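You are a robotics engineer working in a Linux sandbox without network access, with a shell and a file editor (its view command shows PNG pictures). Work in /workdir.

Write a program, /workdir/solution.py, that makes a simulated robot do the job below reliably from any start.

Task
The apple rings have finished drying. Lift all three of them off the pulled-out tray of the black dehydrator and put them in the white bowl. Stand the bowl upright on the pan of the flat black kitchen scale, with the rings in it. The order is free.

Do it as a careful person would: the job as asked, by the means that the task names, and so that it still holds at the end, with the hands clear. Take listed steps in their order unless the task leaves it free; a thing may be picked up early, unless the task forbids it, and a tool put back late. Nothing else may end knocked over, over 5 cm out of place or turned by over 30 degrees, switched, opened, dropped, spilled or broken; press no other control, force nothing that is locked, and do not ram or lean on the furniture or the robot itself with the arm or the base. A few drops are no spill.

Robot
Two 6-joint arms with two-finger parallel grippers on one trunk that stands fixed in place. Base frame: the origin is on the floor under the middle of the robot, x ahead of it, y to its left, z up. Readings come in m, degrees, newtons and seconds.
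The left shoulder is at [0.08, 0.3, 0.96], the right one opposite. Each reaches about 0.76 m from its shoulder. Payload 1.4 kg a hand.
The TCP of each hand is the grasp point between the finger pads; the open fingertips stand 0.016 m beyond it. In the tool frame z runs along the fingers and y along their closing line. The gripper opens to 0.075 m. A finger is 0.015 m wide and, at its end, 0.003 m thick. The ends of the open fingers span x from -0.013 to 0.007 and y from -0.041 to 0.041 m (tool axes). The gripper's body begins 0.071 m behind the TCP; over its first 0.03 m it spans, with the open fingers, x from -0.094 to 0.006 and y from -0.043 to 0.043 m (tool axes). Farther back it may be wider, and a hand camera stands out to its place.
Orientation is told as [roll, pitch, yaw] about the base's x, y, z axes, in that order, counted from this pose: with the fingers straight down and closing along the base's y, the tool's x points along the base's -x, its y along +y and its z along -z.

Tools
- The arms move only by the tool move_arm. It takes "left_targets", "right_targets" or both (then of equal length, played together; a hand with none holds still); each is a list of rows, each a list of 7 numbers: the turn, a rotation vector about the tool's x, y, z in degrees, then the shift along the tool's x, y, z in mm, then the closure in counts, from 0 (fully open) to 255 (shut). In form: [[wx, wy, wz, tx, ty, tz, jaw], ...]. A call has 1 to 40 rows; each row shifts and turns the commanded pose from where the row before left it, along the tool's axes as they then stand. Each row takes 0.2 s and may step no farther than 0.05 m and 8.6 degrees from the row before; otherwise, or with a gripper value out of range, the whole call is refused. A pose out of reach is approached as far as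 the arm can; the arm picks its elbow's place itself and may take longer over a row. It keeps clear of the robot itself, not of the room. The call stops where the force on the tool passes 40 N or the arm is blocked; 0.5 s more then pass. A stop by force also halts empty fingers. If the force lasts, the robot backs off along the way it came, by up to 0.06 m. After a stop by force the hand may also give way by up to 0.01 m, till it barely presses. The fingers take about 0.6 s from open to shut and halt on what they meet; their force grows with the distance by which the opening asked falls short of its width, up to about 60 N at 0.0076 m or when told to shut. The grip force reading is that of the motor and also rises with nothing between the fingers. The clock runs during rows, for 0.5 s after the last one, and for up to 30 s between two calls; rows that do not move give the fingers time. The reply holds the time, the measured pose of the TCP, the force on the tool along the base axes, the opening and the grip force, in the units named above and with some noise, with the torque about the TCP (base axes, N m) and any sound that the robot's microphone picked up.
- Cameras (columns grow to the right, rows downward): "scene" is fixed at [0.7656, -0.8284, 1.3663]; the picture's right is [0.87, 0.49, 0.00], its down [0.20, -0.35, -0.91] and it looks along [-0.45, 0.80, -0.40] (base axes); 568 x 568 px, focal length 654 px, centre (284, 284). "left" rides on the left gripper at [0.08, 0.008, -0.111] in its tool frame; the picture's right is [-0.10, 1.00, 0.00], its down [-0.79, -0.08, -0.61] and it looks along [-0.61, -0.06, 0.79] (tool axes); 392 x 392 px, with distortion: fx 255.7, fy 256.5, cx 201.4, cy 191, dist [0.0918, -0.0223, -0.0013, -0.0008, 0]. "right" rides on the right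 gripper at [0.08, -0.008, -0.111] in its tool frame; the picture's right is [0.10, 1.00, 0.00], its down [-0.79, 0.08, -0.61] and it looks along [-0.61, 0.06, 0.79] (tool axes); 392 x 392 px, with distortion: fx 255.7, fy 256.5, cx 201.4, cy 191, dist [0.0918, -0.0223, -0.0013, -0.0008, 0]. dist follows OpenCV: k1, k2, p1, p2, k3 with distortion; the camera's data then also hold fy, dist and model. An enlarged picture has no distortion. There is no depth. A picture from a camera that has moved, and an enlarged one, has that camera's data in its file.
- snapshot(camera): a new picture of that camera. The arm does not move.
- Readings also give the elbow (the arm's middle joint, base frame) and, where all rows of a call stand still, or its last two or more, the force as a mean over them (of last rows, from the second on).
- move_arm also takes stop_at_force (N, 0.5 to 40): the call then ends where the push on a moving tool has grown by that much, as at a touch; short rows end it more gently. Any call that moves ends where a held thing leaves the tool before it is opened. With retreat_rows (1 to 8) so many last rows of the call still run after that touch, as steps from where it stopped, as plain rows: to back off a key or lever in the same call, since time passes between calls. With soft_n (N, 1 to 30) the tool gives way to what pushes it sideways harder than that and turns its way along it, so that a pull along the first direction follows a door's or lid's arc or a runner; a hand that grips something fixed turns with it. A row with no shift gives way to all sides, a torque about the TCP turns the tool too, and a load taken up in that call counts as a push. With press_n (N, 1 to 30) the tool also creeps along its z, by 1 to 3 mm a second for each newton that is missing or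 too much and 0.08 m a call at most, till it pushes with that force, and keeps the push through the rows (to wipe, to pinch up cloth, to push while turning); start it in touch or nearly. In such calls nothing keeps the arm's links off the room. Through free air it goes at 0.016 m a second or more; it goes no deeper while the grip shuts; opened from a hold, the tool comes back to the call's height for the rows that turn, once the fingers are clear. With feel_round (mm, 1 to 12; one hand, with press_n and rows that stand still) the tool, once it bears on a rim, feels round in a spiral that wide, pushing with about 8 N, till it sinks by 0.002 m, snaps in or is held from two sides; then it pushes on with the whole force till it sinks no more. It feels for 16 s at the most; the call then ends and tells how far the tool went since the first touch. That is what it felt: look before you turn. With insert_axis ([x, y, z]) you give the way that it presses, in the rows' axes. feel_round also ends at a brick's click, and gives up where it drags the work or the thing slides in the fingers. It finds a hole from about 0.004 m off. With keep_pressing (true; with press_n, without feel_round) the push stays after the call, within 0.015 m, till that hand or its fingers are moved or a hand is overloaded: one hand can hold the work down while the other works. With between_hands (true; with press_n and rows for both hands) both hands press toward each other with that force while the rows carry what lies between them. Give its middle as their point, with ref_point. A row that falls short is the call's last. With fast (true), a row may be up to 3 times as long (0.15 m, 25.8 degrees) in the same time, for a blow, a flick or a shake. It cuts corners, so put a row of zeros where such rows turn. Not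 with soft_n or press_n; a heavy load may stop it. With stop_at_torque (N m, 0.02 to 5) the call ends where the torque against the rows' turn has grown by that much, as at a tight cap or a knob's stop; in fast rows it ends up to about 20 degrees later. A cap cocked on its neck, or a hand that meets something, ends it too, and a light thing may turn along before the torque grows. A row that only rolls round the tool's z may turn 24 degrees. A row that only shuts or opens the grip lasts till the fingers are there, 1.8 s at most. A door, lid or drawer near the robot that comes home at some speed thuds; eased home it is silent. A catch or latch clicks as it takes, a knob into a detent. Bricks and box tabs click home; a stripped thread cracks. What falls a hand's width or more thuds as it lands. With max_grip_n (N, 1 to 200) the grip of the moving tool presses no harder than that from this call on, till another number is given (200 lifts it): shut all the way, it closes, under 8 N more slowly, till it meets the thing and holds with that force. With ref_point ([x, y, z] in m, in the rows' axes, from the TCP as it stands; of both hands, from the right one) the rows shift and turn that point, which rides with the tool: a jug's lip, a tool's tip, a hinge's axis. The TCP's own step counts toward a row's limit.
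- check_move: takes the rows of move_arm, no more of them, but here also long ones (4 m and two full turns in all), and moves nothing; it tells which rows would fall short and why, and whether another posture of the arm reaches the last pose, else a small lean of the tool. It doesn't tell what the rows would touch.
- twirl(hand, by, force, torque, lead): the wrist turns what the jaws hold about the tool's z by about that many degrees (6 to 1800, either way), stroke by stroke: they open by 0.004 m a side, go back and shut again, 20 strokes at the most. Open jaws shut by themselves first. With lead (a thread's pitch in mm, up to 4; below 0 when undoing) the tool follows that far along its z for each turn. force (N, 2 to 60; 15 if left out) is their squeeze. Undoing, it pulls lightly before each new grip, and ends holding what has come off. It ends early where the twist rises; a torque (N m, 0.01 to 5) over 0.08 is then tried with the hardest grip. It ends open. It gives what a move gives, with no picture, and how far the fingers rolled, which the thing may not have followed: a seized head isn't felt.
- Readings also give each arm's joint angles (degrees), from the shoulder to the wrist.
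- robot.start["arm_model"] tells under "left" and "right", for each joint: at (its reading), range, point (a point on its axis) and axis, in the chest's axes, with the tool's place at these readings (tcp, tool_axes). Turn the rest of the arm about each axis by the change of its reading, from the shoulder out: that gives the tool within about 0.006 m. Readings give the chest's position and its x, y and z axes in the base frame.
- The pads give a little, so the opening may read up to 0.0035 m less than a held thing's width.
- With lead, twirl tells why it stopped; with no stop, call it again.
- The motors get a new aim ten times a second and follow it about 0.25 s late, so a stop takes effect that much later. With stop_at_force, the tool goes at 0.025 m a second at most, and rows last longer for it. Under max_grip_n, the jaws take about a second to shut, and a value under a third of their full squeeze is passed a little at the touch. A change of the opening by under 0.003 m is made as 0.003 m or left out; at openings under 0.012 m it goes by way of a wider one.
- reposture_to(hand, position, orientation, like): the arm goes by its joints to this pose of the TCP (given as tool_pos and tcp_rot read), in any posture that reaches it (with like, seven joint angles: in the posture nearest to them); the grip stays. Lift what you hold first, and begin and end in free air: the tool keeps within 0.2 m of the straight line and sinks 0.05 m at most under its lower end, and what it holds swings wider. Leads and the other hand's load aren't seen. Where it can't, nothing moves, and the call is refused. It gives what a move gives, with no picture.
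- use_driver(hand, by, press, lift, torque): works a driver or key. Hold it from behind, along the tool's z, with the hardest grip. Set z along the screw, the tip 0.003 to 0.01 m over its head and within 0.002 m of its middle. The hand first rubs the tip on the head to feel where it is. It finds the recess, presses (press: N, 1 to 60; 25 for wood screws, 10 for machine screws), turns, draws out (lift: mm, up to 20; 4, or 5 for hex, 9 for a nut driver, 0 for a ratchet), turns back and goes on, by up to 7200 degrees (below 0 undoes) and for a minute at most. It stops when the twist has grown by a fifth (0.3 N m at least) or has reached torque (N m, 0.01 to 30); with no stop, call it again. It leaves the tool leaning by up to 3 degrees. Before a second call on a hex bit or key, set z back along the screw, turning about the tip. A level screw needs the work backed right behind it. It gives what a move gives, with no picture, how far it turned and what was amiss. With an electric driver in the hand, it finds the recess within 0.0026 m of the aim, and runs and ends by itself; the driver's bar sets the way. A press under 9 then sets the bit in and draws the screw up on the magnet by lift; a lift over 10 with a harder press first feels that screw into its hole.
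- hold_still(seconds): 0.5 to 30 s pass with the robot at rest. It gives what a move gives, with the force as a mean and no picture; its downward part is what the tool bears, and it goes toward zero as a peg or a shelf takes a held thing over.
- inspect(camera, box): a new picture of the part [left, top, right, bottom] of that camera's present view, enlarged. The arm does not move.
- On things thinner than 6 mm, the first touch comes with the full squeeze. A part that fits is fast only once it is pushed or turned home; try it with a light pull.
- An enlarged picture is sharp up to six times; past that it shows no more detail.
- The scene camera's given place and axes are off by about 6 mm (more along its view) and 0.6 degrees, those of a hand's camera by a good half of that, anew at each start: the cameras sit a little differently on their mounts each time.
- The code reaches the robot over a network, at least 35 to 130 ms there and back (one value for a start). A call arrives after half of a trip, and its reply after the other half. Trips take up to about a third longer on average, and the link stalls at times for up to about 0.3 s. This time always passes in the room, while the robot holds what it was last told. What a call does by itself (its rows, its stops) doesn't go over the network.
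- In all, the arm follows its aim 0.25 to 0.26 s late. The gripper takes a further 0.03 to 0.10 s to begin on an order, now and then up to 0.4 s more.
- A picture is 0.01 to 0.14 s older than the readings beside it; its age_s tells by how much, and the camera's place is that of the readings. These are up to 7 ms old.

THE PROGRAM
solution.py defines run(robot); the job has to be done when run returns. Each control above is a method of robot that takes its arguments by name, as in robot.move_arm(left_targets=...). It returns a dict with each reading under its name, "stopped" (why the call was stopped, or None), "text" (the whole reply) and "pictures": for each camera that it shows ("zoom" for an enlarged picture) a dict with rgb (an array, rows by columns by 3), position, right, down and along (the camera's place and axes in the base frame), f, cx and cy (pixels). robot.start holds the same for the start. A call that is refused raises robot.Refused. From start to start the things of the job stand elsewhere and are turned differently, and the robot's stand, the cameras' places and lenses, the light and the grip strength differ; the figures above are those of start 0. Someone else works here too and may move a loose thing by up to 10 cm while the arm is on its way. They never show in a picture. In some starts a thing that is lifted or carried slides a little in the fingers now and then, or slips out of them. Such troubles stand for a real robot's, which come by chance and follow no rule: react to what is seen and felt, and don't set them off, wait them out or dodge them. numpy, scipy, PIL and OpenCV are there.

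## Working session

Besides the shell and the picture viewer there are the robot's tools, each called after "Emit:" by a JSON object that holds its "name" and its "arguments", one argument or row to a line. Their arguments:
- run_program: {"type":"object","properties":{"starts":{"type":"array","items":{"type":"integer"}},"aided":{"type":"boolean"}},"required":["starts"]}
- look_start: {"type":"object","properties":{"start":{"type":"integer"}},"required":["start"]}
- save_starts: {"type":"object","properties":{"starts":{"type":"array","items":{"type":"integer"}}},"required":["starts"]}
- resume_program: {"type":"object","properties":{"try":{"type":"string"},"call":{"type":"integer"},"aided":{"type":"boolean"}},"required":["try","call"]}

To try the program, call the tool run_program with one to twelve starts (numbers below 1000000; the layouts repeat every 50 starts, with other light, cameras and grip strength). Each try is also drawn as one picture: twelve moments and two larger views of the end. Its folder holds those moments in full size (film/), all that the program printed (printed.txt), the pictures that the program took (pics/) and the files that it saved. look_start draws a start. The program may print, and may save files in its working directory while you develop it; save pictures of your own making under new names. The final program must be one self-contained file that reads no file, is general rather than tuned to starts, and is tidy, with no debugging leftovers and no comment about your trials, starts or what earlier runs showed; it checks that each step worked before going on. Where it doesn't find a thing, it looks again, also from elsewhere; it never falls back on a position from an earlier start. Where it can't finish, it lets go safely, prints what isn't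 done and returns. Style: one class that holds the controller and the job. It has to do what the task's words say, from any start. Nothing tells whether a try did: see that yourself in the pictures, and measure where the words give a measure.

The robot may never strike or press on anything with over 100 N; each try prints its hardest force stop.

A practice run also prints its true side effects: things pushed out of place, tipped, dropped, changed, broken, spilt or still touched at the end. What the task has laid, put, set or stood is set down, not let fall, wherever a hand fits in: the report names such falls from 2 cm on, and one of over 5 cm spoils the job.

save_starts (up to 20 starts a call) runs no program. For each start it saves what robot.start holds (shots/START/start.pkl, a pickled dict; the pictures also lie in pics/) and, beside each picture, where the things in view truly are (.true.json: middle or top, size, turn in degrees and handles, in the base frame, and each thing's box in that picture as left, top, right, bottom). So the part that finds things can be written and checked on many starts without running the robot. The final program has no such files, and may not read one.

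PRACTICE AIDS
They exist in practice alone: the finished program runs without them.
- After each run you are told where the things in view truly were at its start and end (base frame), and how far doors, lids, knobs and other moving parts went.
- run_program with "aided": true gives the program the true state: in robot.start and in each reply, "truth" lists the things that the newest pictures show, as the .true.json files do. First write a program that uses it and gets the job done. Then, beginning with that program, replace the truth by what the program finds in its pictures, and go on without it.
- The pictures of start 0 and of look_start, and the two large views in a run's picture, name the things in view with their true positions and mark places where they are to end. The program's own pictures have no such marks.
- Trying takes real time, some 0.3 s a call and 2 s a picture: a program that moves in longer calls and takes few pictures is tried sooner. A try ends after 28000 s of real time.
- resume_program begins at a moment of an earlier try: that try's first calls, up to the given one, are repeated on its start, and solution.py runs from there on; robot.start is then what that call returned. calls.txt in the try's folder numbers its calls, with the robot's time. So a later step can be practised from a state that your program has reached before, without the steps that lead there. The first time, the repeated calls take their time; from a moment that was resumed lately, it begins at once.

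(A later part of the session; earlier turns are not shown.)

```bash
cd /workdir; cat dev/p_job.py
```

```text
    # ------------------------------------------------------------------ looking

    def _face(self, hand, place, distance):
        """Takes the hand to where its camera sees this place clear of the fingers, as steeply as it can."""
        for tilt in range(15, 46, 5):
            axes = self._pointing(self._azimuth(hand, place), tilt)
            tcp = place - axes @ (self.arms[hand].camera_place + distance * CLEAR_SIGHT)
            tcp[2] = max(tcp[2], TRAVEL_Z)
            if self._at_ease(hand, tcp, axes):
                break
        self._travel(hand, tcp, axes)

    def _see(self, view, model, near=None, within=0.14):
        fits = self._find(view, model, near, within)
        if near is not None and model is self.models.ring:
            fits.sort(key=lambda fit: self._gap(fit.place, near))
        return self._levelled(view, fits)

    def _levelled(self, view, fits):
        """Things at rest lie level, so a tilt that they seem to have corrects the hand's lean, and their places."""
        if fits and view.camera in HANDS:
            arm = self.arms[view.camera]
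            correction = Rotation.from_rotvec(np.cross(fits[0].axis, UP)).as_matrix()
            turn = self._turn("z", self._azimuth(view.camera, view.tcp))
            lean = turn.T @ correction @ turn @ arm.lean
            if self._angle(lean) < 7:
                arm.lean = lean
                view.tool, view.axes = correction @ view.tool, correction @ view.axes
                view.origin = view.tcp + correction @ (view.origin - view.tcp)
                for fit in fits:
                    fit.axis = correction @ fit.axis
                    fit.pose[:5] = *(view.tcp + correction @ (fit.place - view.tcp)), *(fit.axis[:2] / fit.axis[2])
        return fits

    def _lookouts(self, hand, model, known=None, everywhere=True):
        """Places worth a look: the last known one, what the scene camera shows, then all the counter in reach."""
        if known:
            yield known.place
        for fit in self._find(self._snapshot("scene"), model):
            yield np.r_[fit.place[:2], model.height]
        foot = self.arms[hand].points[0]
        for radius in (0.5, 0.38) if everywhere else ():
            for azimuth in -np.sign(foot[1]) * np.array([25, 0, 48, -20]):
                yield np.r_[foot[:2] + radius * self._turn("z", azimuth)[:2, 0], model.height]

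    def _look_for(self, hand, model, known):
        for place in self._lookouts(hand, model, known):
            self._face(hand, place + self._turn("z", self._azimuth(hand, place)) @ model.focus, model.distance)
            view = self._snapshot(hand)
            if model is self.models.scale and self._bowl_on_pan():
                self._mask_bowl(view, self.bowl)
            fits = self._see(view, model, place, 0.25)
            if fits:
                return fits[0]
        raise RuntimeError(f"the {model.name} is not to be seen")

    def _look_for_bowl(self, hand):
        self.bowl = self._look_for(hand, self.models.bowl, self.bowl)

    def _look_for_scale(self):
        self.scale = self._look_for("right", self.models.scale, self.scale)

    def _see_loose_rings(self, view, near, within):
        rings = self._see(view, self.models.ring, near, within)
        return [ring for ring in rings if not self._lies_in_bowl(view, ring.place)]

    def _note_rings(self, view, near=None):
        """Brings the list of loose rings up to date for the part of the counter that this view shows."""
        found = self._see_loose_rings(view, near, 0.4)
        hidden = [ring for ring in self.loose_rings
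                  if not self._lookup(view.free, self._project(view, ring.place + 0.04 * self._circle(8)[1])).all()
                  and all(self._gap(ring.place, new.place) > 0.05 for new in found)]
        self.loose_rings = found + hidden
        return found

    def _other_rings(self, ring):
        return [other for other in self.loose_rings if self._gap(other.place, ring.place) > 0.04]

    def _lies_in_bowl(self, view, ring):
        """Whether a ring has light ground round it, and is seen through the bowl's mouth."""
        around = self._colours(view, ring + 0.042 * self._circle(24)[1])
        if len(around) and np.percentile(around[:, 1], 30) < 50:
            return False
        bowl = (self._find(view, self.models.bowl, ring - 0.015 * UP, 0.1) or [self.bowl])[0]
        mouth, sight = bowl.place + BOWL_RIM_Z * bowl.axis, ring - view.origin
        entry = view.origin + sight * ((mouth - view.origin) @ bowl.axis) / (sight @ bowl.axis)
        return np.linalg.norm(entry - mouth) < BOWL_RADIUS - 0.005 or self._gap(bowl.place, ring) < 0.04

    def _look_for_rings(self):
        """Looks from one place after another until a loose ring turns up; in earnest while some are missing."""
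        for hand in HANDS:
            self._take_over(hand)
            for place in self._lookouts(hand, self.models.ring, everywhere=self.rings_in_bowl < RING_COUNT):
                if self._gap(place, self.bowl.place) > 0.055:
                    self._face(hand, place, self.models.ring.distance)
                    if self._note_rings(self._snapshot(hand)):
                        return
        self.counter_searched = True

    def _bowl_shows_rings(self):
        """Whether the last view of the bowl has a ring in it, or at least some red skin."""
        pile = [RING_RADIUS * self._circle(36)[1] + height * UP for height in np.arange(0.004, 0.034, 0.002)]
        skin = self._red(self._colours(self.bowl.view, self.bowl.place + np.vstack(pile)))
        return skin.sum() > 3 or bool(self._find(self.bowl.view, self.models.ring, self.bowl.place + 0.02 * UP, 0.05))

    def _take_over(self, hand):
        """Clears the other hand out of the way."""
        self._park("left" if hand == "right" else "right")

    # ------------------------------------------------------------------ the rings

    def _ring_grip(self, hand, ring):
        """A pose with the fingertips down on either side of the ring and clear of other things, or None.

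        The hand comes from its shoulder, slanting inward as it will over the bowl.  It swings round where the ring
        lies askew or has been missed from there; after a miss it also reaches a little deeper.
        """
        missed = [miss.azimuth for miss in self.missed_grips
                  if miss.hand == hand and self._gap(miss.ring, ring.place) < 0.025]
        if len(missed) > 4:
            return None
        tips = ring.place - (PINCH_DEPTH + 0.001 * min(len(missed), 3)) * ring.axis
        others = np.array([other.place for other in self._other_rings(ring)]).reshape(-1, 1, 3)
        inward = -np.sign(self.arms[hand].points[0, 1])
        ahead = inward * max(inward * self._azimuth(hand, ring.place), LEAST_SLANT)
        choices = []
        for swing in (0, -12, 12, -23, 23, -35, 35, -47, 47, -60, 60):
            azimuth = ahead + swing
            away, across, upward = ring.axis @ self._turn("z", azimuth)
            roll, steeper = -np.degrees(np.arctan2(across, upward)), max(np.degrees(np.arctan2(away, upward)) - 7, 0)
            drawback = abs(swing) + 5 * max(abs(roll) - 7, 0) + sum(100 for old in missed if abs(old - azimuth) < 18)
            choices.append((drawback, azimuth, roll, steeper))
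        for _, azimuth, roll, steeper in sorted(choices, key=lambda choice: choice[0]):
            gripper = ring.place + GRIPPER_FOOTPRINT @ self._turn("z", azimuth).T
            if self._gap(gripper, self.bowl.place).min() < BOWL_RADIUS + 0.016:
                continue
            if self._gap(gripper[:2], others).min(initial=1) < RING_RADIUS + 0.004:
                continue
            for tilt, short in ((38, 0), (42, 0), (45, 0), (48, 0), (48, 0.006)):
                axes = self._pointing(azimuth, tilt - steeper, roll)
                place = tips - short * self._outward(hand, ring.place) - axes @ FINGERTIP
                if self._at_ease(hand, place, axes):
                    return SimpleNamespace(hand=hand, ring=ring.place, azimuth=azimuth, place=place, axes=axes)
        return None

    def _ring_drop(self, hand, most_tilt=50):
        """Places for the TCP just within the rim on the tray's side and low in the bowl, and its axes; or None."""
        bowl = self.bowl.place
        outward = self._outward(hand, bowl)
        for tilt in range(34, most_tilt + 1, 2):
            axes = self._pointing(self._azimuth(hand, bowl), tilt)
            beyond = min(0.003 + 0.0011 * (tilt - 34), 0.014)
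            height = 0.021 + 0.0004 * (tilt - 34) + 0.004 * self.rings_in_bowl
            inside = bowl + beyond * outward + height * UP - axes @ FINGERTIP
            over = bowl + 0.02 * (np.cross(UP, outward) - outward) + (BOWL_RIM_Z + 0.018) * UP - axes @ FINGERTIP
            if self._at_ease(hand, inside, axes, 0.004) and self._at_ease(hand, over, axes, 0.004):
                return over, inside, axes
        return None

    def _hover_over(self, hand, ring):
        """Closes in on a ring, looking again at each stage; gives it as last seen, and the pose to grip it in."""
        grip, hover = self._ring_grip(hand, ring), 0.05
        self._face(hand, ring.place, self.models.ring.distance)
        self.loose_rings = self._other_rings(ring)
        found = self._note_rings(self._snapshot(hand), ring.place)
        for _ in range(7):
            if not found:
                break
            ring, grip = found[0], self._ring_grip(hand, found[0])
            if grip is None:
                raise RuntimeError(f"the {hand} hand cannot get at a ring")
            if hover == 0:
                return ring, grip
            self._travel(hand, grip.place + hover * ring.axis, grip.axes, within=0.004)
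            self.loose_rings = self._other_rings(ring)
            found = self._see_loose_rings(self._snapshot(hand), ring.place, 0.14)
            if found:
                moved = np.linalg.norm(found[0].place - ring.place)
                hover = 0.05 if moved > 0.03 else 0.022 if moved > 0.005 or hover > 0.03 else 0
                self.loose_rings = [found[0]] + self._other_rings(found[0])
        self.missed_grips.append(grip)
        raise RuntimeError("a ring is not where it was seen")

    def _pinch_ring(self, hand, ring):
        """Shuts the fingers on a ring where it lies; gives it as last seen, and the grip."""
        self._grip(hand, FULL_OPENING)
        ring, grip = self._hover_over(hand, ring)
        self._go(hand, grip.place, grip.axes, within=0.0018, pace=0.008)
        self.missed_grips.append(grip)
        face = ring.place + 0.02 * self._circle(24)[1] @ self._frames(ring.pose[None])[0]
        colours = self._colours(self._snapshot(hand), face)
        if np.sum(colours[:, 1] > 70) < 0.6 * len(colours) or np.linalg.norm(self._pose(hand)[0] - grip.place) > 0.008:
            raise RuntimeError("the fingers did not come down round the ring")
        self._grip(hand, 0.0, RING_GRIP_N)
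        return ring, grip

    def _pick_ring(self, hand, ring):
        """Lifts a ring.  One that keeps the fingers at its full width sits on two bulges, so it is taken anew."""
        self.counter_searched = False
        ring, grip = self._pinch_ring(hand, ring)
        if self._opening(hand) > 2 * RING_RADIUS - 0.002 and self._ring_grip(hand, ring):
            ring, grip = self._pinch_ring(hand, ring)
        self.arms[hand].held = SimpleNamespace(name="ring", place=grip.place, axes=grip.axes, width=(0.045, 0.068))
        self._check_hold(hand)
        self._go(hand, grip.place + 0.028 * UP, grip.axes, within=0.006, pace=0.01)
        self._check_hold(hand)
        self.missed_grips.pop()
        self.loose_rings = self._other_rings(ring)

    def _check_hold(self, hand):
        held = self.arms[hand].held
        if not held.width[0] < self._opening(hand) < held.width[1]:
            raise RuntimeError(f"the {held.name} is not between the fingers")

    def _put_ring(self, hand):
        """Carries the ring low along the tray, lifts it over the rim and lets it go just above the bottom."""
        for _ in range(4):
            drop = self._ring_drop(hand)
            if drop is None:
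                raise RuntimeError(f"the {hand} hand cannot reach into the bowl")
            over, inside, axes = drop
            place = self._pose(hand)[0]
            if place[1] - over[1] > 0.19:
                place = np.array([place[0], over[1] + 0.15, max(place[2], over[2] - 0.035)])
                self._go(hand, place, self._pointing(self._azimuth(hand, place), 40), pace=0.025)
            self._rise(hand, over[2] + 0.005, pace=0.02)
            self._go(hand, over, axes, within=0.005, pace=0.025)
            self._check_hold(hand)
            view, expected = self._snapshot(hand), self.bowl.place
            ring = view.tcp + view.tool @ FINGERTIP + 0.035 * self._circle(12)[1]
            self._mask(view, np.vstack([ring - 0.002 * UP, ring + 0.008 * UP]))
            fits = self._see(view, self.models.bowl, expected)
            if fits:
                self.bowl = fits[0]
            else:
                self._look_for_bowl(hand)
            if fits and np.linalg.norm(self.bowl.place - expected) < 0.012:
                break
        else:
            raise RuntimeError("the hand does not come to rest over the bowl")
        over, inside, axes = self._ring_drop(hand) or drop
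        self._go(hand, inside, axes, within=0.003, pace=0.01)
        self._check_hold(hand)
        self._grip(hand, self._opening(hand) + 0.008)
        self.arms[hand].held = None
        self.rings_in_bowl += 1
        self._go(hand, inside - 0.085 * axes[:, 2] + 0.012 * UP, axes, pace=0.015)
        self._grip(hand, FULL_OPENING)

    # ------------------------------------------------------------------ the bowl

    def _bowl_grip(self):
        """A pose that pinches the near rim: along the wall, or leaning out as far as the reach demands."""
        bowl, stance = self.bowl.place, Rotation.from_rotvec(np.cross(UP, self.bowl.axis)).as_matrix()
        place = bowl + stance @ ((BOWL_WALL - BOWL_RADIUS) * self._outward("right", bowl) + (BOWL_RIM_Z - 0.011) * UP)
        for tilt in np.arange(BOWL_WALL_SLOPE, 40, 2):
            axes = stance @ self._pointing(self._azimuth("right", bowl), tilt) @ self._turn("z", 90)
            if self._at_ease("right", place, axes, sag=0.02):
                break
        return place, axes

    def _hover_at_rim(self):
        """Brings the right hand to rest just over the near rim, where its camera looks down into the bowl."""
        for _ in range(5):
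            expected = self.bowl.place
            place, axes = self._bowl_grip()
            self._travel("right", place - 0.035 * axes[:, 2] + 0.02 * UP, axes, within=0.005)
            fits = self._see(self._snapshot("right"), self.models.bowl, expected)
            if not fits:
                raise RuntimeError("the bowl went out of sight")
            self.bowl = fits[0]
            if np.linalg.norm(self.bowl.place - expected) < 0.008:
                return
        raise RuntimeError("the hand does not come to rest over the bowl's rim")

    def _pick_bowl(self):
        self._grip("right", 0.045)
        self._hover_at_rim()
        place, axes = self._bowl_grip()
        self._go("right", place, axes, within=0.003, pace=0.012)
        self.counter_searched = False
        self._grip("right", 0.0, BOWL_GRIP_N)
        self.arms["right"].held = SimpleNamespace(
            name="bowl", place=place, axes=axes, width=(0.0015, 0.022), foot=None, axis=None, support=0.0)
        self._check_hold("right")
        self._watch_bowl()

    def _hold_bowl_at(self, foot, within, pace):
        """Moves the held bowl until its foot is at this place, as level as the reach allows."""
        held = self.arms["right"].held
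        level = self._pointing(self._azimuth("right", foot), BOWL_WALL_SLOPE) @ self._turn("z", 90)
        level = Rotation.from_rotvec(np.cross(level @ held.axis, UP)).as_matrix() @ level
        for tilt in range(0, 20, 2):
            axes = self._tilted_out("right", foot, level, tilt)
            if self._at_ease("right", foot - axes @ held.foot, axes, sag=0.016):
                break
        dip = BOWL_FOOT_RADIUS * np.sin(np.radians(tilt))
        self._go("right", foot + dip * UP - axes @ held.foot, axes, within, pace)
        self._check_hold("right")

    def _watch_bowl(self):
        """Sees how the bowl now sits in the fingers; gives the view, with the bowl masked."""
        view, held = self._snapshot("right"), self.arms["right"].held
        bowl = self._find_held_bowl(view)
        if bowl is None:
            raise RuntimeError("the bowl does not sit well in the fingers")
        if bowl.support > held.support or np.linalg.norm(bowl.axis @ view.tool - held.axis) > 0.1:
            held.foot, held.axis = (bowl.place - view.tcp) @ view.tool, bowl.axis @ view.tool
            held.support = bowl.support
        self._mask_bowl(view, bowl)
        return view

    def _carry_bowl(self, goal, recheck=None):
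        """Takes the bowl just clear of the ground to the goal, which recheck may amend from a view on arrival."""
        self._pick_bowl()
        start = self.bowl.place
        height = max(start[2], goal[2]) + 0.016
        self._hold_bowl_at(np.r_[start[:2], height], 0.005, 0.008)
        self._watch_bowl()
        self._hold_bowl_at(np.r_[start[:2], height], 0.005, 0.008)
        self._hold_bowl_at(np.r_[goal[:2], height], 0.005, 0.015)
        view = self._watch_bowl()
        if recheck:
            goal = np.r_[recheck(view)[:2], goal[2]]
            self._hold_bowl_at(np.r_[goal[:2], height], 0.005, 0.015)
        self._set_down("right", height - goal[2])
        self._grip("right", 0.038)
        self.arms["right"].held = None
        place, axes = self._pose("right")
        self._go("right", place - 0.035 * axes[:, 2] + 0.025 * UP, axes, pace=0.012)
        self._grip("right", FULL_OPENING)
        self.bowl.pose[:3] = goal
        self._look_for_bowl("right")

    def _room_by_tray(self):
        """How far the tray's side lies to the left of the bowl's middle, as the left hand sees it."""
        rings = np.array([ring.place for ring in self.loose_rings])
        ring = rings[self._gap(rings, self.bowl.place).argmin()]
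        self._take_over("left")
        self._face("left", 0.4 * ring + 0.6 * self.bowl.place + 0.02 * UP, 0.3)
        view = self._snapshot("left")
        bowl = (self._see(view, self.models.bowl, self.bowl.place) or [self.bowl])[0].place
        along = rings[:, 0].min() + np.arange(-0.04, 0.06, 0.004)
        rooms = np.arange(0.04, ring[1] - bowl[1] - RING_RADIUS, 0.002)
        lines = [self._colours(view, np.array([[x, bowl[1] + room, bowl[2] + TRAY_HEIGHT] for x in along]))
                 for room in rooms]
        light = np.array([np.log(np.percentile(line[:, 1], 30) + 5) if len(line) > 8 else np.nan for line in lines])
        steps = np.nan_to_num([light[k - 5:k].mean() - light[k:k + 5].mean() for k in range(5, len(light) - 4)])
        return rooms[5 + steps.argmax()] if steps.max(initial=0) > 0.4 else None

    def _loading_place(self):
        """The free spot beside the tray that is nearest to the left arm; the counter reaches as far as the scale."""
        room = self._room_by_tray()
        self._take_over("right")
        self._look_for_scale()
        self._look_for_bowl("right")
        bowl = self.bowl.place
        front = self.scale.place[0] - SCALE_HALF @ abs(self._scale_axes()[0])
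        xs = front + BOWL_FOOT_RADIUS + np.arange(0, 0.2, 0.004)
        ys = bowl[1] + (room - BOWL_RADIUS - 0.003 if room else 0.0) - np.arange(0, 0.1, 0.004)
        spots = np.stack(np.meshgrid(xs, ys, self._counter_level()), -1).reshape(-1, 3)
        free = self._gap_to_scale(spots) > 0.065
        for ring in self.loose_rings:
            free &= self._gap(spots, ring.place) > 0.13
        return min(spots[free], key=lambda spot: self._gap(spot, self.arms["left"].points[0]), default=bowl)

    def _bring_bowl(self):
        """Stands the bowl where the left hand reaches into it with ease, unless it is about there already."""
        spot = self._loading_place()
        foot = self.arms["left"].points[0]
        if self._gap(spot, foot) < self._gap(self.bowl.place, foot) - 0.012:
            self._carry_bowl(spot)
        self.bowl_brought_to = self.bowl.place

    # ------------------------------------------------------------------ the scale

    def _scale_axes(self):
        return self._turn("z", np.degrees(self.scale.pose[5]))[:, :2]

    def _gap_to_scale(self, places):
        beyond = abs((places - self.scale.place) @ self._scale_axes()) - SCALE_HALF
        return np.linalg.norm(np.maximum(beyond, 0), axis=-1)

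    def _counter_level(self):
        """The counter's height as the right arm reads it, taken from where it sees the bowl stand."""
        return self.bowl.place[2] - SCALE_HEIGHT * (self._gap_to_scale(self.bowl.place) == 0)

    def _pan(self):
        return self.scale.place + PAN_OFFSET * self._scale_axes()[:, 0]

    def _bowl_on_pan(self):
        return bool(self.bowl and self.scale and self.bowl.axis[2] > 0.99
                    and self._gap(self.bowl.place, self._pan()) < PAN_HALF - BOWL_FOOT_RADIUS - 0.011)

    def _pan_beneath(self, view):
        """The pan's middle as seen past the held bowl.  An unseen scale is trusted only if it proved to have stayed."""
        model = self.models.scale
        fits = self._find_again(view, model, self.scale) or self._find(view, model, self.scale.place)
        if fits:
            self.scale = self._levelled(view, fits)[0]
        elif self.scale_missed_at is None or self._gap(self.scale_missed_at, self.scale.place) > 0.015:
            self.scale_missed_at = self.scale.place
            raise RuntimeError("the scale is not to be seen beneath the bowl")
        return self._pan()

    def _weigh_bowl(self):
        self._take_over("right")
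        self._look_for_scale()
        self._look_for_bowl("right")
        if not self._bowl_on_pan():
            self._carry_bowl(np.r_[self._pan()[:2], self._counter_level() + SCALE_HEIGHT], self._pan_beneath)
            self.loose_rings = []
            self._look_for_scale()
        if not self._bowl_shows_rings():
            self._hover_at_rim()
        if not self._bowl_shows_rings():
            self.rings_in_bowl = 0

    # ------------------------------------------------------------------ the job

    def _advance(self):
        """Does the next thing that is still to be done; tells whether there was one."""
        if self.bowl is None:
            self._take_over("right")
            self._look_for_bowl("right")
        if not self.loose_rings and not self.counter_searched:
            self._look_for_rings()
        for hand in ("right", "left") if self._bowl_on_pan() else ("left",):
            rings = [ring for ring in self.loose_rings if self._ring_grip(hand, ring)]
            brought = self.bowl_brought_to is not None and self._gap(self.bowl.place, self.bowl_brought_to) < 0.03
            if rings and hand == "left" and not brought and not self._ring_drop(hand, most_tilt=42):
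                self._bring_bowl()
                return True
            if rings and self._ring_drop(hand):
                self._take_over(hand)
                if self.bowl.view.camera != hand:
                    self._look_for_bowl(hand)
                    return True
                self._pick_ring(hand, min(rings, key=lambda ring: self._gap(ring.place, self.bowl.place)))
                self._put_ring(hand)
                return True
        if not self._bowl_on_pan():
            self._weigh_bowl()
            return True
        return False

    def _put_back(self, hand, held):
        if self._gap(self._pose(hand)[0], held.place) > 0.02:
            self._rise(hand, held.place[2] + (0.035 if held.name == "bowl" else 0.08), pace=0.01)
            above = np.r_[held.place[:2], self._pose(hand)[0][2]]
            self._go(hand, above, held.axes, within=0.006, pace=0.015)
        if self._pose(hand)[0][2] > held.place[2] + 0.004:
            self._set_down(hand, self._pose(hand)[0][2] - held.place[2])

    def _let_go(self, hand):
        """Puts back what the hand still holds once its fingers have settled, and lifts it clear."""
        arm = self.arms[hand]
        held, arm.held = arm.held, None
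        if held:
            self._play(hand, np.zeros((15, 6)))
            if self._opening(hand) > 0.0015:
                self._put_back(hand, held)
        if arm.jaw == SHUT:
            self._grip(hand, self._opening(hand) + 0.025)
        self._rise(hand, pace=0.02)
        self._grip(hand, FULL_OPENING)

    def _clear_hands(self):
        for hand in HANDS:
            try:
                self._let_go(hand)
                self._park(hand)
            except (RuntimeError, self.robot.Refused) as setback:
                print(f"While drawing back: {setback}.")

    def run(self):
        for hand in HANDS:
            self._calibrate(hand, self.robot.start["pictures"][hand])
        self._clear_hands()
        for _ in range(30):
            try:
                if not self._advance():
                    break
            except (RuntimeError, self.robot.Refused) as setback:
                print(f"Trying again, as {setback}.")
                self._clear_hands()
        self._clear_hands()
        if self.loose_rings:
            print(f"Not done: {len(self.loose_rings)} of the rings could not be put in the bowl.")
        elif self.rings_in_bowl < RING_COUNT:
            print(f"Not sure: no ring lies about, but only {self.rings_in_bowl} were seen to go into the bowl.")
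        if not self._bowl_on_pan():
            print("Not done: the bowl does not stand on the scale's pan.")


def run(robot):
    AppleRingJob(robot).run()
```

```bash
cd /workdir; cat dev/p_move.py
```

```text
    # ------------------------------------------------------------------ geometry

    @staticmethod
    def _turn(axis, angle):
        return Rotation.from_euler(axis, angle, degrees=True).as_matrix()

    @staticmethod
    def _angle(rotation):
        return np.degrees(Rotation.from_matrix(rotation).magnitude())

    @staticmethod
    def _gap(one, other):
        """The distance between two places, seen from above."""
        return np.linalg.norm((one - other)[..., :2], axis=-1)

    def _azimuth(self, hand, place):
        x, y, _ = place - self.arms[hand].points[0]
        return np.degrees(np.arctan2(y, x))

    def _outward(self, hand, place):
        return self._turn("z", self._azimuth(hand, place))[:, 0]

    def _pointing(self, azimuth, tilt, roll=0.0):
        """Tool axes with the fingers tilted outward from straight down, and closing across."""
        return self._turn("yxz", [-tilt, roll, azimuth]) @ FINGERS_DOWN

    def _tilted_out(self, hand, place, axes, tilt):
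        azimuth = self._azimuth(hand, place)
        return self._pointing(azimuth, tilt) @ self._pointing(azimuth, 0).T @ axes

    def _reaches(self, hand, place, axes):
        """Whether the joints can put the TCP at this pose."""
        arm = self.arms[hand]
        angles = POSTURE + self._azimuth(hand, place) * np.eye(len(POSTURE))[0]
        for _ in range(25):
            turn, shift, points, directions = np.eye(3), np.zeros(3), [], []
            steps = Rotation.from_rotvec(arm.directions * (angles - arm.angles)[:, None], degrees=True).as_matrix()
            for point, direction, step in zip(arm.points, arm.directions, steps):
                points.append(turn @ point + shift)
                directions.append(turn @ direction)
                turn, shift = turn @ step, shift + turn @ (point - step @ point)
            tcp = turn @ arm.tcp + shift
            miss = np.r_[place - tcp, 0.2 * Rotation.from_matrix(axes @ (turn @ arm.tool).T).as_rotvec()]
            if np.linalg.norm(miss) < 3e-4:
                return True
            jacobian = np.c_[np.cross(directions, tcp - points), 0.2 * np.array(directions)]
            change = np.linalg.solve(jacobian @ jacobian.T + 1e-4 * np.eye(len(angles)), jacobian @ miss)
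            angles = np.clip(angles + np.clip(np.degrees(change), -25, 25), *arm.limits.T)
        return False

    def _at_ease(self, hand, place, axes, sag=0.008):
        """Whether a true pose is in reach with enough to spare for making up the arm's sag."""
        spare = sag * (UP + 0.6 * self._outward(hand, place))
        return self._reaches(hand, place + spare, self._lean(hand, place).T @ axes)

    def _within_reach(self, hand, place, axes):
        """This pose or the nearest one that the joints allow: drawn in toward the arm or, failing that, tilted out."""
        for tilt in (0, 5, 10, 20):
            tilted = self._tilted_out(hand, place, axes, tilt)
            for back in np.arange(0.0, 0.25, 0.003):
                nearer = place - back * self._outward(hand, place)
                if self._reaches(hand, nearer, tilted):
                    return nearer, tilted
        raise RuntimeError(f"the {hand} arm cannot take up a pose")

    # ------------------------------------------------------------------ moving

    def _read(self, hand):
        turn = Rotation.from_euler("xyz", self.reading[hand + "_tcp_rot"], degrees=True)
        return np.array(self.reading[hand + "_tool_pos"]), turn.as_matrix() @ FINGERS_DOWN

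    def _lean(self, hand, place):
        """The turn from the tool's axes as read to its true ones; it goes round with the arm."""
        turn = self._turn("z", self._azimuth(hand, place))
        return turn @ self.arms[hand].lean @ turn.T

    def _pose(self, hand):
        place, axes = self._read(hand)
        return place, self._lean(hand, place) @ axes

    def _opening(self, hand):
        return self.reading[hand + "_grip_width"]

    def _play(self, hand, rows, **options):
        rows = [[*map(float, row), self.arms[hand].jaw] for row in rows]
        for first in range(0, len(rows), 40):
            self.reading = self.robot.move_arm(**{hand + "_targets": rows[first:first + 40]}, **options)
            if self.reading["stopped"]:
                self.arms[hand].aim = self._read(hand)
                if "left the tool" in self.reading["stopped"]:
                    self.arms[hand].held = None
                raise RuntimeError(f"the {hand} arm stopped: {self.reading['stopped']}")

    def _aim(self, hand, place, axes, pace):
        """Moves the commanded pose along a line to this one, by no more than pace a row."""
        start, start_axes = self.arms[hand].aim
        turn = Rotation.from_matrix(start_axes.T @ axes).as_rotvec(degrees=True)
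        count = 1 + int(max(np.linalg.norm(place - start), np.linalg.norm(turn) * 0.005) / pace)
        passed = start_axes @ Rotation.from_rotvec(np.outer(range(count), turn / count), degrees=True).as_matrix()
        self.arms[hand].aim = place, axes
        self._play(hand, [np.r_[turn, 1000 * (place - start) @ before] / count for before in passed])

    def _go(self, hand, place, axes, within=0.012, pace=0.04):
        """Goes to a true pose, aiming past it by as much as the soft joints trail, until it is there."""
        arm = self.arms[hand]
        axes = self._lean(hand, place).T @ axes
        for _ in range(6):
            now, now_axes = self._read(hand)
            if np.linalg.norm(place - now) < within and self._angle(axes @ now_axes.T) < 1 + 300 * within:
                break
            trail = Rotation.from_matrix(arm.aim[1] @ now_axes.T).as_rotvec(degrees=True)
            aim_axes = Rotation.from_rotvec(np.clip(trail, -8, 8), degrees=True).as_matrix() @ axes
            aim = place + np.clip(arm.aim[0] - now, [-0.025, -0.025, -0.009], 0.035)
            aim, aim_axes = self._within_reach(hand, aim, aim_axes)
            if np.linalg.norm(aim - arm.aim[0]) < 0.0007 and self._angle(aim_axes @ arm.aim[1].T) < 0.7:
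                break
            self._aim(hand, aim, aim_axes, pace)

    def _rise(self, hand, height=TRAVEL_Z, pace=0.04):
        place, axes = self._pose(hand)
        if place[2] < height - 0.01:
            if axes[2, 2] < -np.cos(np.radians(12)):
                axes = self._tilted_out(hand, place, axes, 12)
            self._go(hand, np.r_[place[:2], height], axes, pace=pace)

    def _set_down(self, hand, depth):
        """Lowers a load by this much, then takes the sag out of the aim: the ground bears it, and is not pressed."""
        place, axes = self.arms[hand].aim
        self._aim(hand, place - (depth + 0.005) * UP, axes, pace=0.004)
        self._aim(hand, *self._read(hand), pace=0.004)

    def _travel(self, hand, place, axes, within=0.012):
        """Goes up, across over everything on the counter, and down to a pose."""
        if self._gap(place, self._pose(hand)[0]) > 0.03 or self._angle(axes @ self._pose(hand)[1].T) > 20:
            self._rise(hand)
            self._go(hand, np.r_[place[:2], max(place[2], TRAVEL_Z)], axes)
        self._go(hand, place, axes, within, pace=0.025)

    def _park(self, hand):
        """Draws the hand back in front of its shoulder, out of the other one's way."""
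        place = np.r_[self.arms[hand].points[0, :2] + [0.24, 0.0], TRAVEL_Z + 0.02]
        self._travel(hand, place, self._pointing(0, 15), within=0.03)

    def _grip(self, hand, opening, force=None):
        arm, jaw = self.arms[hand], int(round(SHUT * (1 - min(opening / FULL_OPENING, 1))))
        if jaw != arm.jaw:
            arm.jaw = jaw
            self._play(hand, np.zeros((3, 6)), **({"max_grip_n": force} if force else {}))
```

```bash
cd /workdir; cat dev/p_see.py
```

```text
    # ------------------------------------------------------------------ pictures

    def _snapshot(self, camera):
        picture = self.robot.snapshot(camera=camera)["pictures"][camera]
        if camera in HANDS:
            self._calibrate(camera, picture)
        return self._view(camera, picture)

    @staticmethod
    def _camera_axes(picture):
        return Rotation.from_matrix(np.column_stack([picture[k] for k in ("right", "down", "along")])).as_matrix()

    def _view(self, camera, picture):
        """A picture with its camera's pose; a hand's camera is corrected and its gripper masked."""
        axes = self._camera_axes(picture)
        view = SimpleNamespace(
            camera=camera, rgb=np.asarray(picture["rgb"], np.float32), edges={},
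            axes=axes, origin=np.array(picture["position"], float),
            focal=np.array([picture["f"], picture.get("fy", picture["f"])]),
            centre=np.array([picture["cx"], picture["cy"]]), dist=np.array(picture.get("dist", np.zeros(5))))
        view.free = np.ones(view.rgb.shape[:2], np.uint8)
        if camera in HANDS:
            arm = self.arms[camera]
            read = axes @ arm.camera_axes.T
            view.tcp = view.origin - read @ arm.camera_given
            view.tool = self._lean(camera, view.tcp) @ read
            view.axes = view.tool @ arm.camera_axes
            view.origin = view.tcp + view.tool @ arm.camera_place
            finger = FINGER_HULL + [0.0, self._opening(camera) / 2, 0.0]
            for hull in (finger, finger * [1, -1, 1], BODY_HULL):
                self._mask(view, view.tcp + hull @ view.tool.T)
        return view

    def _mask_bowl(self, view, bowl):
        walls = [radius * self._circle(24)[1] + z * UP for radius, z in BOWL_PROFILE]
        self._mask(view, bowl.place + np.vstack(walls) @ self._frames(bowl.pose[None])[0])

    def _mask(self, view, points):
        """Marks what the convex body through these points covers as hidden."""
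        hull = cv2.convexHull(np.round(self._project(view, points)).astype(np.int32))
        cv2.fillConvexPoly(view.free, hull, 0)
        cv2.polylines(view.free, [hull], True, 0, 5)

    @staticmethod
    def _project(view, points):
        local = (points - view.origin) @ view.axes
        depth = np.maximum(local[..., 2], 0.005)
        x, y = local[..., 0] / depth, local[..., 1] / depth
        k1, k2, p1, p2, k3 = view.dist
        r2 = np.minimum(x * x + y * y, 2.0)
        gain = 1 + r2 * (k1 + r2 * (k2 + r2 * k3)) + 2 * p1 * y + 2 * p2 * x
        return np.stack([x * gain + p2 * r2, y * gain + p1 * r2], -1) * view.focal + view.centre

    @staticmethod
    def _lookup(image, pixels):
        """The image's values at these pixels, zero outside it."""
        col, row = np.round(pixels[..., 0]).astype(int), np.round(pixels[..., 1]).astype(int)
        inside = (col >= 2) & (row >= 2) & (col < image.shape[1] - 2) & (row < image.shape[0] - 2)
        values = image[np.where(inside, row, 0), np.where(inside, col, 0)]
        return values * inside.reshape(inside.shape + (1,) * (image.ndim - 2))

    @staticmethod
    def _edges(view, model):
        """The model's mix of colours, and the distance to its nearest edge for each of 16 directions.

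        The first 16 maps tell light-to-dark from dark-to-light, the last 16 do not.
        """
        if model.name not in view.edges:
            image = cv2.GaussianBlur(np.maximum(view.rgb @ np.float32(model.mix), 0), (0, 0), 0.7)
            soft = cv2.GaussianBlur(np.sqrt(image + 10), (0, 0), 0.8) * 100
            gx, gy = cv2.Sobel(soft, cv2.CV_32F, 1, 0), cv2.Sobel(soft, cv2.CV_32F, 0, 1)
            found = cv2.Canny(gx.astype(np.int16), gy.astype(np.int16), 35, 70, L2gradient=True) > 0
            if model.pale:
                width, level = model.pale
                pale = cv2.erode(view.rgb[..., 1], np.ones((width, width), np.uint8)) > level
                found &= cv2.dilate(np.uint8(pale), np.ones((width + 6, width + 6), np.uint8)) > 0
            angle = np.arctan2(gy, gx)
            maps = [cv2.distanceTransform(np.uint8(~(found & (np.cos(angle - k * np.pi / 8) > 0.93))), cv2.DIST_L2, 3)
                    for k in range(16)]
            maps += [np.minimum(maps[k], maps[k - 8]) for k in range(16)]
            view.edges[model.name] = image, np.minimum(maps, 1000)
        return view.edges[model.name]

    # ------------------------------------------------------------------ outlines
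    # An outline takes poses (rows of x, y, z, two slopes of the thing's axis, further
    # values) and gives short segments, anticlockwise from above, and for each whether the
    # inside is lighter (1), darker (-1) or either (0), and whether it can be seen.

    @staticmethod
    def _frames(poses, yaw=0.0):
        axis = np.column_stack([poses[:, 3:5], np.ones(len(poses))])
        axis /= np.linalg.norm(axis, axis=1, keepdims=True)
        yaw = np.broadcast_to(yaw, len(poses))
        side = np.cross(axis, np.column_stack([np.cos(yaw), np.sin(yaw), 0 * yaw]))
        side /= np.linalg.norm(side, axis=1, keepdims=True)
        return np.stack([np.cross(side, axis), side, axis], 1)

    @staticmethod
    def _circle(count):
        turn = np.linspace(0, 2 * np.pi, count + 1)
        return turn, np.column_stack([np.cos(turn), np.sin(turn), 0 * turn])

    @staticmethod
    def _polyline(corners, counts):
        pieces = [np.linspace(a, b, n, endpoint=False) for a, b, n in zip(corners, corners[1:], counts)]
        return np.vstack(pieces + [corners[-1]])

    def _ring_outline(self, view, poses, detail):
        turn, circle = self._circle(20 * detail)
        radius = RING_RADIUS + poses[:, 5:6] * np.cos(5 * turn) + poses[:, 6:7] * np.sin(5 * turn)
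        points = poses[:, None, :3] + (radius[..., None] * circle) @ self._frames(poses)
        return points[:, :-1], points[:, 1:], np.ones(len(turn) - 1), True

    def _bowl_outline(self, view, poses, detail):
        frames = self._frames(poses)
        axis = frames[:, 2]
        rim = poses[:, None, :3] + (self._circle(24 * detail)[1] * BOWL_RADIUS + UP * BOWL_RIM_Z) @ frames
        middle = poses[:, :3] + axis * BOWL_SPHERE_Z
        sight = view.origin - middle
        ratio = np.minimum(BOWL_RADIUS / np.linalg.norm(sight, axis=1), 0.99)[:, None, None]
        sight /= np.linalg.norm(sight, axis=1, keepdims=True)
        side = np.cross(axis, sight)
        side /= np.linalg.norm(side, axis=1, keepdims=True)
        turn = np.linspace(-1.5, 1.5, 12 * detail + 1)[:, None]
        round_it = np.sin(turn) * side[:, None] - np.cos(turn) * np.cross(sight, side)[:, None]
        wall = middle[:, None] + BOWL_RADIUS * (ratio * sight[:, None] + np.sqrt(1 - ratio ** 2) * round_it)
        height = ((wall[:, 1:] + wall[:, :-1]) / 2 - poses[:, None, :3]) @ axis[..., None]
        shown = np.hstack([np.ones((len(poses), 24 * detail), bool), abs(height[..., 0] - 0.037) < 0.025])
        near_rim = ((rim[:, 1:] - middle[:, None]) * sight[:, None]).sum(-1) > 0.02
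        sign = np.hstack([near_rim, np.zeros((len(poses), 12 * detail))])
        return np.hstack([rim[:, :-1], wall[:, :-1]]), np.hstack([rim[:, 1:], wall[:, 1:]]), sign, shown

    def _scale_outline(self, view, poses, detail):
        corners = [np.r_[(SCALE_HALF - SCALE_CORNER_RADIUS) * [np.sign(np.cos(a)), np.sign(np.sin(a))], 0.0]
                   + SCALE_CORNER_RADIUS * np.array([np.cos(a + b), np.sin(a + b), 0.0])
                   for a in np.radians([45, 135, 225, 315]) for b in np.radians([-45, -15, 15, 45])]
        body = self._polyline(corners + corners[:1], [1, 1, 1, 4 * detail, 1, 1, 1, 3 * detail] * 2)
        display = self._polyline(np.c_[SCALE_DISPLAY[[0, 1, 2, 3, 0]], np.zeros(5)], [detail, 3 * detail] * 2)
        frames = self._frames(poses, poses[:, 5])
        first, last = (poses[:, None, :3] + np.vstack([body[part], display[part]]) @ frames
                       for part in (slice(None, -1), slice(1, None)))
        sign = np.r_[-np.ones(len(body) - 1), np.ones(len(display) - 1)]
        facing = (np.cross(last - first, UP) * (view.origin - first)).sum(-1) > 0
        flank = 0.005 * (facing & (sign < 0))[..., None] * UP
        return first - flank, last - flank, sign, True

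    def _finger_outline(self, view, poses, detail):
        finger = self._polyline(FINGER_OUTLINE + [0.0, FULL_OPENING / 2, 0.0], [14, 1, 2, 5, 6])
        other = finger[::-1] * [1, -1, 1]
        first, last = (view.tcp + (np.vstack([finger[part], other[part]]) + poses[:, None]) @ view.tool.T
                       for part in (slice(None, -1), slice(1, None)))
        return first, last, -np.ones(first.shape[1]), True

    def _segments(self, view, model, poses, detail):
        """An outline in the picture: its points, their inward normals, signs and visibility."""
        first, last, sign, shown = model.outline(view, poses, detail)
        first, last = self._project(view, first), self._project(view, last)
        along = last - first
        normals = np.stack([along[..., 1], -along[..., 0]], -1)
        normals /= np.linalg.norm(normals, axis=-1, keepdims=True) + 1e-9
        pixels = (first + last) / 2
        return pixels, normals, np.broadcast_to(sign, pixels.shape[:2]), shown & (self._lookup(view.free, pixels) > 0)

    def _match(self, view, model, poses, slack, detail=1):
        """For each pose: how well each outline point lies on an edge (0 to 1), and whether it is in sight."""
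        distances = self._edges(view, model)[1]
        pixels, normals, sign, shown = self._segments(view, model, poses, detail)
        direction = np.round(np.arctan2(normals[..., 1], normals[..., 0]) * 8 / np.pi).astype(int)
        layer = (direction + 8 * (sign < 0)) % 16 + 16 * (sign == 0)
        col, row = (np.where(shown, np.round(pixels[..., k]), 0).astype(int) for k in (0, 1))
        return np.maximum(1 - (distances[layer, row, col] / slack) ** 2, 0) * shown, shown

    def _fit(self, view, model, pose, spread, reaches):
        """Draws an outline onto the edges near it; spread says how far each value may stray."""
        image = self._edges(view, model)[0]
        spread = np.asarray(spread, float)
        offset = np.zeros(len(spread))
        for reach in reaches:
            poses = pose + (offset + np.vstack([0 * offset, 0.001 * np.eye(len(spread))])) * spread
            pixels, normals, sign, shown = self._segments(view, model, poses, 3)
            pixels, normals, sign = pixels[:, shown[0]], normals[0, shown[0]], sign[0, shown[0], None]
            if len(sign) < 12:
                break
            steps = np.arange(-reach - 0.5, reach + 0.6, 0.25)
            probes = np.float32(pixels[0][:, None] + normals[:, None] * steps[:, None])
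            profile = cv2.remap(image, probes, None, cv2.INTER_LINEAR, borderMode=cv2.BORDER_REPLICATE)
            slope, steps = profile[:, 4:] - profile[:, :-4], steps[2:-2]
            slope = np.where(sign == 0, abs(slope), slope * sign)
            best = (slope * np.exp(-0.25 * (steps / reach) ** 2)).argmax(1)
            strength = np.clip(slope[np.arange(len(best)), best] / 6, 0, 1) * (best > 0) * (best < len(steps) - 1)
            jacobian = ((pixels[1:] - pixels[0]) * normals).sum(-1).T / 0.001
            change = np.zeros(len(spread))
            for _ in range(5):
                weight = strength / (1 + ((steps[best] - jacobian @ change) * 4 / reach) ** 2) ** 1.5
                change = np.linalg.solve(jacobian.T * weight @ jacobian + np.eye(len(spread)),
                                         jacobian.T * weight @ steps[best] - offset)
            offset += change
        pose = pose + offset * spread
        hits, shown = self._match(view, model, pose[None], 2.0, 3)
        return SimpleNamespace(pose=pose, place=pose[:3], axis=self._frames(pose[None])[0, 2] if len(pose) > 3 else UP,
                               view=view, hits=hits[0], shown=shown[0],
                               support=hits.sum() / max(shown.sum(), 0.6 * shown.size))

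    def _guesses(self, view, model, slopes, height, near, within):
        """Poses that cover the view at about this height, each with the pixels it may be off by."""
        poses, slacks = [], []
        size, farthest = view.free.shape[0], 0.6 if view.camera in HANDS else 2.0
        for distance in np.exp(np.arange(np.log(0.08), np.log(farthest), model.step / model.radius)):
            slack = max(model.step * view.focal[0] / distance, 3.0)
            margin = 0.5 * model.radius * view.focal[0] / distance
            pixels = np.stack(np.meshgrid(*[np.arange(-margin, size + margin, slack)] * 2), -1).reshape(-1, 2)
            rays = np.c_[(pixels - view.centre) / view.focal, np.ones(len(pixels))] @ view.axes.T
            places = view.origin + distance * rays / np.linalg.norm(rays, axis=1, keepdims=True)
            keep = (abs(places[:, 2] - height) < HEIGHT_DOUBT) & (view.origin[2] - places[:, 2] > 0.27 * distance)
            keep &= ((places[:, :2] > WORK_ZONE[0]) & (places[:, :2] < WORK_ZONE[1])).all(1)
            if near is not None:
                keep &= np.linalg.norm(places[:, :2] - near[:2], axis=1) < within
            for rest in model.rests:
                for slope in slopes:
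                    poses.append(np.c_[places[keep], np.tile([*slope, *rest], (keep.sum(), 1))])
                    slacks.append(np.full((keep.sum(), 1), slack))
        return np.vstack(poses), np.vstack(slacks)

    def _best_fits(self, view, model, poses, slacks):
        """Fits the most promising of these guesses, no two alike; gives the fits, the clearest first."""
        scores = np.zeros(len(poses))
        for first in range(0, len(poses), 4000):
            part = slice(first, first + 4000)
            hits, shown = self._match(view, model, poses[part], slacks[part])
            scores[part] = hits.sum(1) / np.maximum(shown.sum(1), 0.7 * shown.shape[1])
        fits = []
        while len(fits) < 24 and scores.max(initial=0) > 0.3:
            best = scores.argmax()
            apart, slack = poses - poses[best], slacks[best, 0]
            scores[(np.linalg.norm(apart[:, :3], axis=1) < 0.008) & (abs(apart[:, 5:]).sum(1) < 0.5)] = 0
            fits.append(self._fit(view, model, poses[best], model.spread, (1.5 * slack, slack, 3, 2, 2)))
        return sorted(fits, key=lambda fit: -fit.support)

    def _find(self, view, model, near=None, within=0.14):
        """All things of one kind in the view, the clearest first: those that lie level or, failing that, askew."""
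        height = model.height if near is None else near[2]
        level = np.outer(model.nods, view.axes[:2, 2])
        askew = [tilt * way[:2] for tilt in model.tilts for way in self._circle(8)[1][1:]]
        found = []
        for slopes, steepest, support in ((level, 0.28, 0.0), (askew, 1.5 * max(model.tilts, default=0), 0.68)):
            if found or not len(slopes):
                break
            for fit in self._best_fits(view, model, *self._guesses(view, model, slopes, height, near, within)):
                fresh = all(self._beside(view, fit.place, other.place) > 0.5 * model.radius for other in found)
                likely = abs(fit.place[2] - height) < HEIGHT_DOUBT + 0.02 and np.linalg.norm(fit.pose[3:5]) < steepest
                if fresh and likely and fit.support > support and model.check(view, fit):
                    found.append(fit)
        return found

    def _find_again(self, view, model, known):
        """Searches finely, close round where a thing was last seen."""
        shifts = np.arange(-0.021, 0.022, 0.003)
        places = known.place + np.stack(np.meshgrid(shifts, shifts, shifts), -1).reshape(-1, 3)
        poses = np.c_[places, np.tile([0.0, 0.0, *known.pose[5:]], (len(places), 1))]
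        fits = self._best_fits(view, model, poses, np.full((len(poses), 1), 4.0))
        return [fit for fit in fits if model.check(view, fit)][:1]

    def _find_held_bowl(self, view):
        """The bowl's wall is part of a sphere, so between the fingers it can turn but hardly shift."""
        shifts, slopes = np.arange(-0.012, 0.013, 0.003), np.arange(-0.33, 0.34, 0.03)
        poses = np.stack(np.meshgrid(shifts, 0.0, shifts, slopes, slopes), -1).reshape(-1, 5)
        spheres = view.tcp + (HELD_BOWL_SPHERE + poses[:, :3]) @ view.tool.T
        poses[:, :3] = spheres - BOWL_SPHERE_Z * self._frames(poses)[:, 2]
        fits = self._best_fits(view, self.models.bowl, poses, np.full((len(poses), 1), 6.0))
        return fits[0] if fits and fits[0].support > 0.45 else None

    @staticmethod
    def _beside(view, places, other):
        """How far these places lie beside the line of sight to the other one."""
        sight = (other - view.origin) / np.linalg.norm(other - view.origin)
        return np.linalg.norm(np.cross(places - other, sight), axis=-1)

    def _colours(self, view, points):
        pixels = self._project(view, points)
        return self._lookup(view.rgb, pixels)[self._lookup(view.free, pixels) > 0]

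    @staticmethod
    def _red(colours):
        return colours[:, 0] > 1.35 * colours[:, 1:].max(1) + 4

    @staticmethod
    def _edge_on(view, place, axis):
        """Whether a circle is seen so flat that any straight edge would pass for it."""
        return (view.origin - place) @ axis < 0.2 * np.linalg.norm(view.origin - place)

    def _is_ring(self, view, fit):
        """A creamy face with a darker hole in it or, where it lies level, with red skin along its near side."""
        circle = self._circle(36)[1] @ self._frames(fit.pose[None])[0]
        sight = np.cross(fit.axis, np.cross(view.origin - fit.place, fit.axis))
        near_side = circle[circle @ sight > 0.4 * np.linalg.norm(sight)]
        skin = self._colours(view, fit.place + near_side * RING_RADIUS - fit.axis * 0.0035)
        face, hole = (self._colours(view, fit.place + circle * radius) for radius in (0.021, 0.005))
        if fit.support < 0.6 or fit.shown.mean() < 0.55 or len(face) < 12 or self._edge_on(view, fit.place, fit.axis):
            return False
        red, green, blue = np.median(face, 0)
        creamy = blue < 0.95 * green or green > 245
        holed = creamy and fit.support > 0.7 and len(hole) > 0 and np.percentile(hole[:, 1], 30) < 0.68 * green
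        skinned = fit.axis[2] > 0.97 and len(skin) > 3 and self._red(skin).mean() > 0.4
        return green > 0.78 * red and (holed or skinned)

    def _is_bowl(self, view, fit):
        mouth = fit.place + fit.axis * BOWL_RIM_Z
        inside = self._colours(view, mouth + self._circle(24)[1] * 0.055)
        if fit.support < 0.55 or fit.shown.mean() < 0.4 or len(inside) < 6 or self._edge_on(view, mouth, fit.axis):
            return False
        red, green, blue = np.median(inside, 0)
        return green > 70 and blue > 0.55 * red

    def _is_scale(self, view, fit):
        """The body's outline, and a light display inside the one that the last 24 points make up."""
        frame = self._frames(fit.pose[None], fit.pose[5])[0]
        display = self._colours(view, fit.place + (SCALE_DISPLAY.mean(0) @ frame[:2]) + 0.009 * self._circle(16)[1])
        if fit.support < 0.58 or fit.shown.mean() < 0.4 or len(display) < 6:
            return False
        return fit.hits[-24:].sum() > 0.6 * max(fit.shown[-24:].sum(), 12) and np.percentile(display[:, 1], 70) > 75

    def _models(self):
        """For each kind of thing: its outline, its test, how to search for it and from where to look at it."""
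        def model(name, outline, **special):
            usual = dict(mix=(0.3, 0.4, 0.3), pale=None, rests=[()], nods=[-0.06, 0.0, 0.06], tilts=[],
                         focus=np.zeros(3), distance=0.26)
            return SimpleNamespace(name=name, outline=outline, **{**usual, **special})

        spread = [0.02, 0.02, 0.02, 0.07, 0.07]
        return SimpleNamespace(
            ring=model("ring", self._ring_outline, check=self._is_ring, radius=RING_RADIUS, step=0.003,
                       height=COUNTER_Z + 0.02, mix=(0.0, 1.3, -0.6), pale=(3, 85), rests=[(0.0, 0.0)],
                       tilts=[0.27, 0.58, 1.0], spread=spread + [0.001, 0.001]),
            bowl=model("bowl", self._bowl_outline, check=self._is_bowl, radius=BOWL_RADIUS, step=0.004,
                       height=COUNTER_Z + 0.005, pale=(7, 55), tilts=[0.15, 0.3], spread=spread, focus=0.045 * UP),
            scale=model("scale", self._scale_outline, check=self._is_scale, radius=0.12, step=0.007,
                        height=COUNTER_Z + SCALE_HEIGHT, rests=np.radians(np.arange(-90, 91, 6))[:, None],
                        nods=[0.0], spread=spread + [0.1], focus=np.array([-0.055, 0.0, 0.0]), distance=0.29),
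            fingers=model("fingers", self._finger_outline, mix=(1.0, 0.0, 0.0)))

    def _calibrate(self, hand, picture):
        """Finds where the camera truly sits, once a picture shows both open fingertips clearly."""
        arm = self.arms[hand]
        if arm.calibrated or self._opening(hand) < FULL_OPENING - 0.001:
            return
        view = self._view(hand, picture)
        view.free[:] = 1
        steps = np.arange(-0.01, 0.0101, 0.00125)
        shifts = np.stack(np.meshgrid(steps, steps, steps), -1).reshape(-1, 3)
        shift = shifts[self._match(view, self.models.fingers, shifts, 3.0)[0].sum(1).argmax()]
        fit = self._fit(view, self.models.fingers, shift, [0.01] * 3, (3, 2, 2))
        if min(half.mean() for half in np.split(fit.hits, 2)) > 0.55:
            arm.camera_place, arm.calibrated = arm.camera_given - fit.place, True
```

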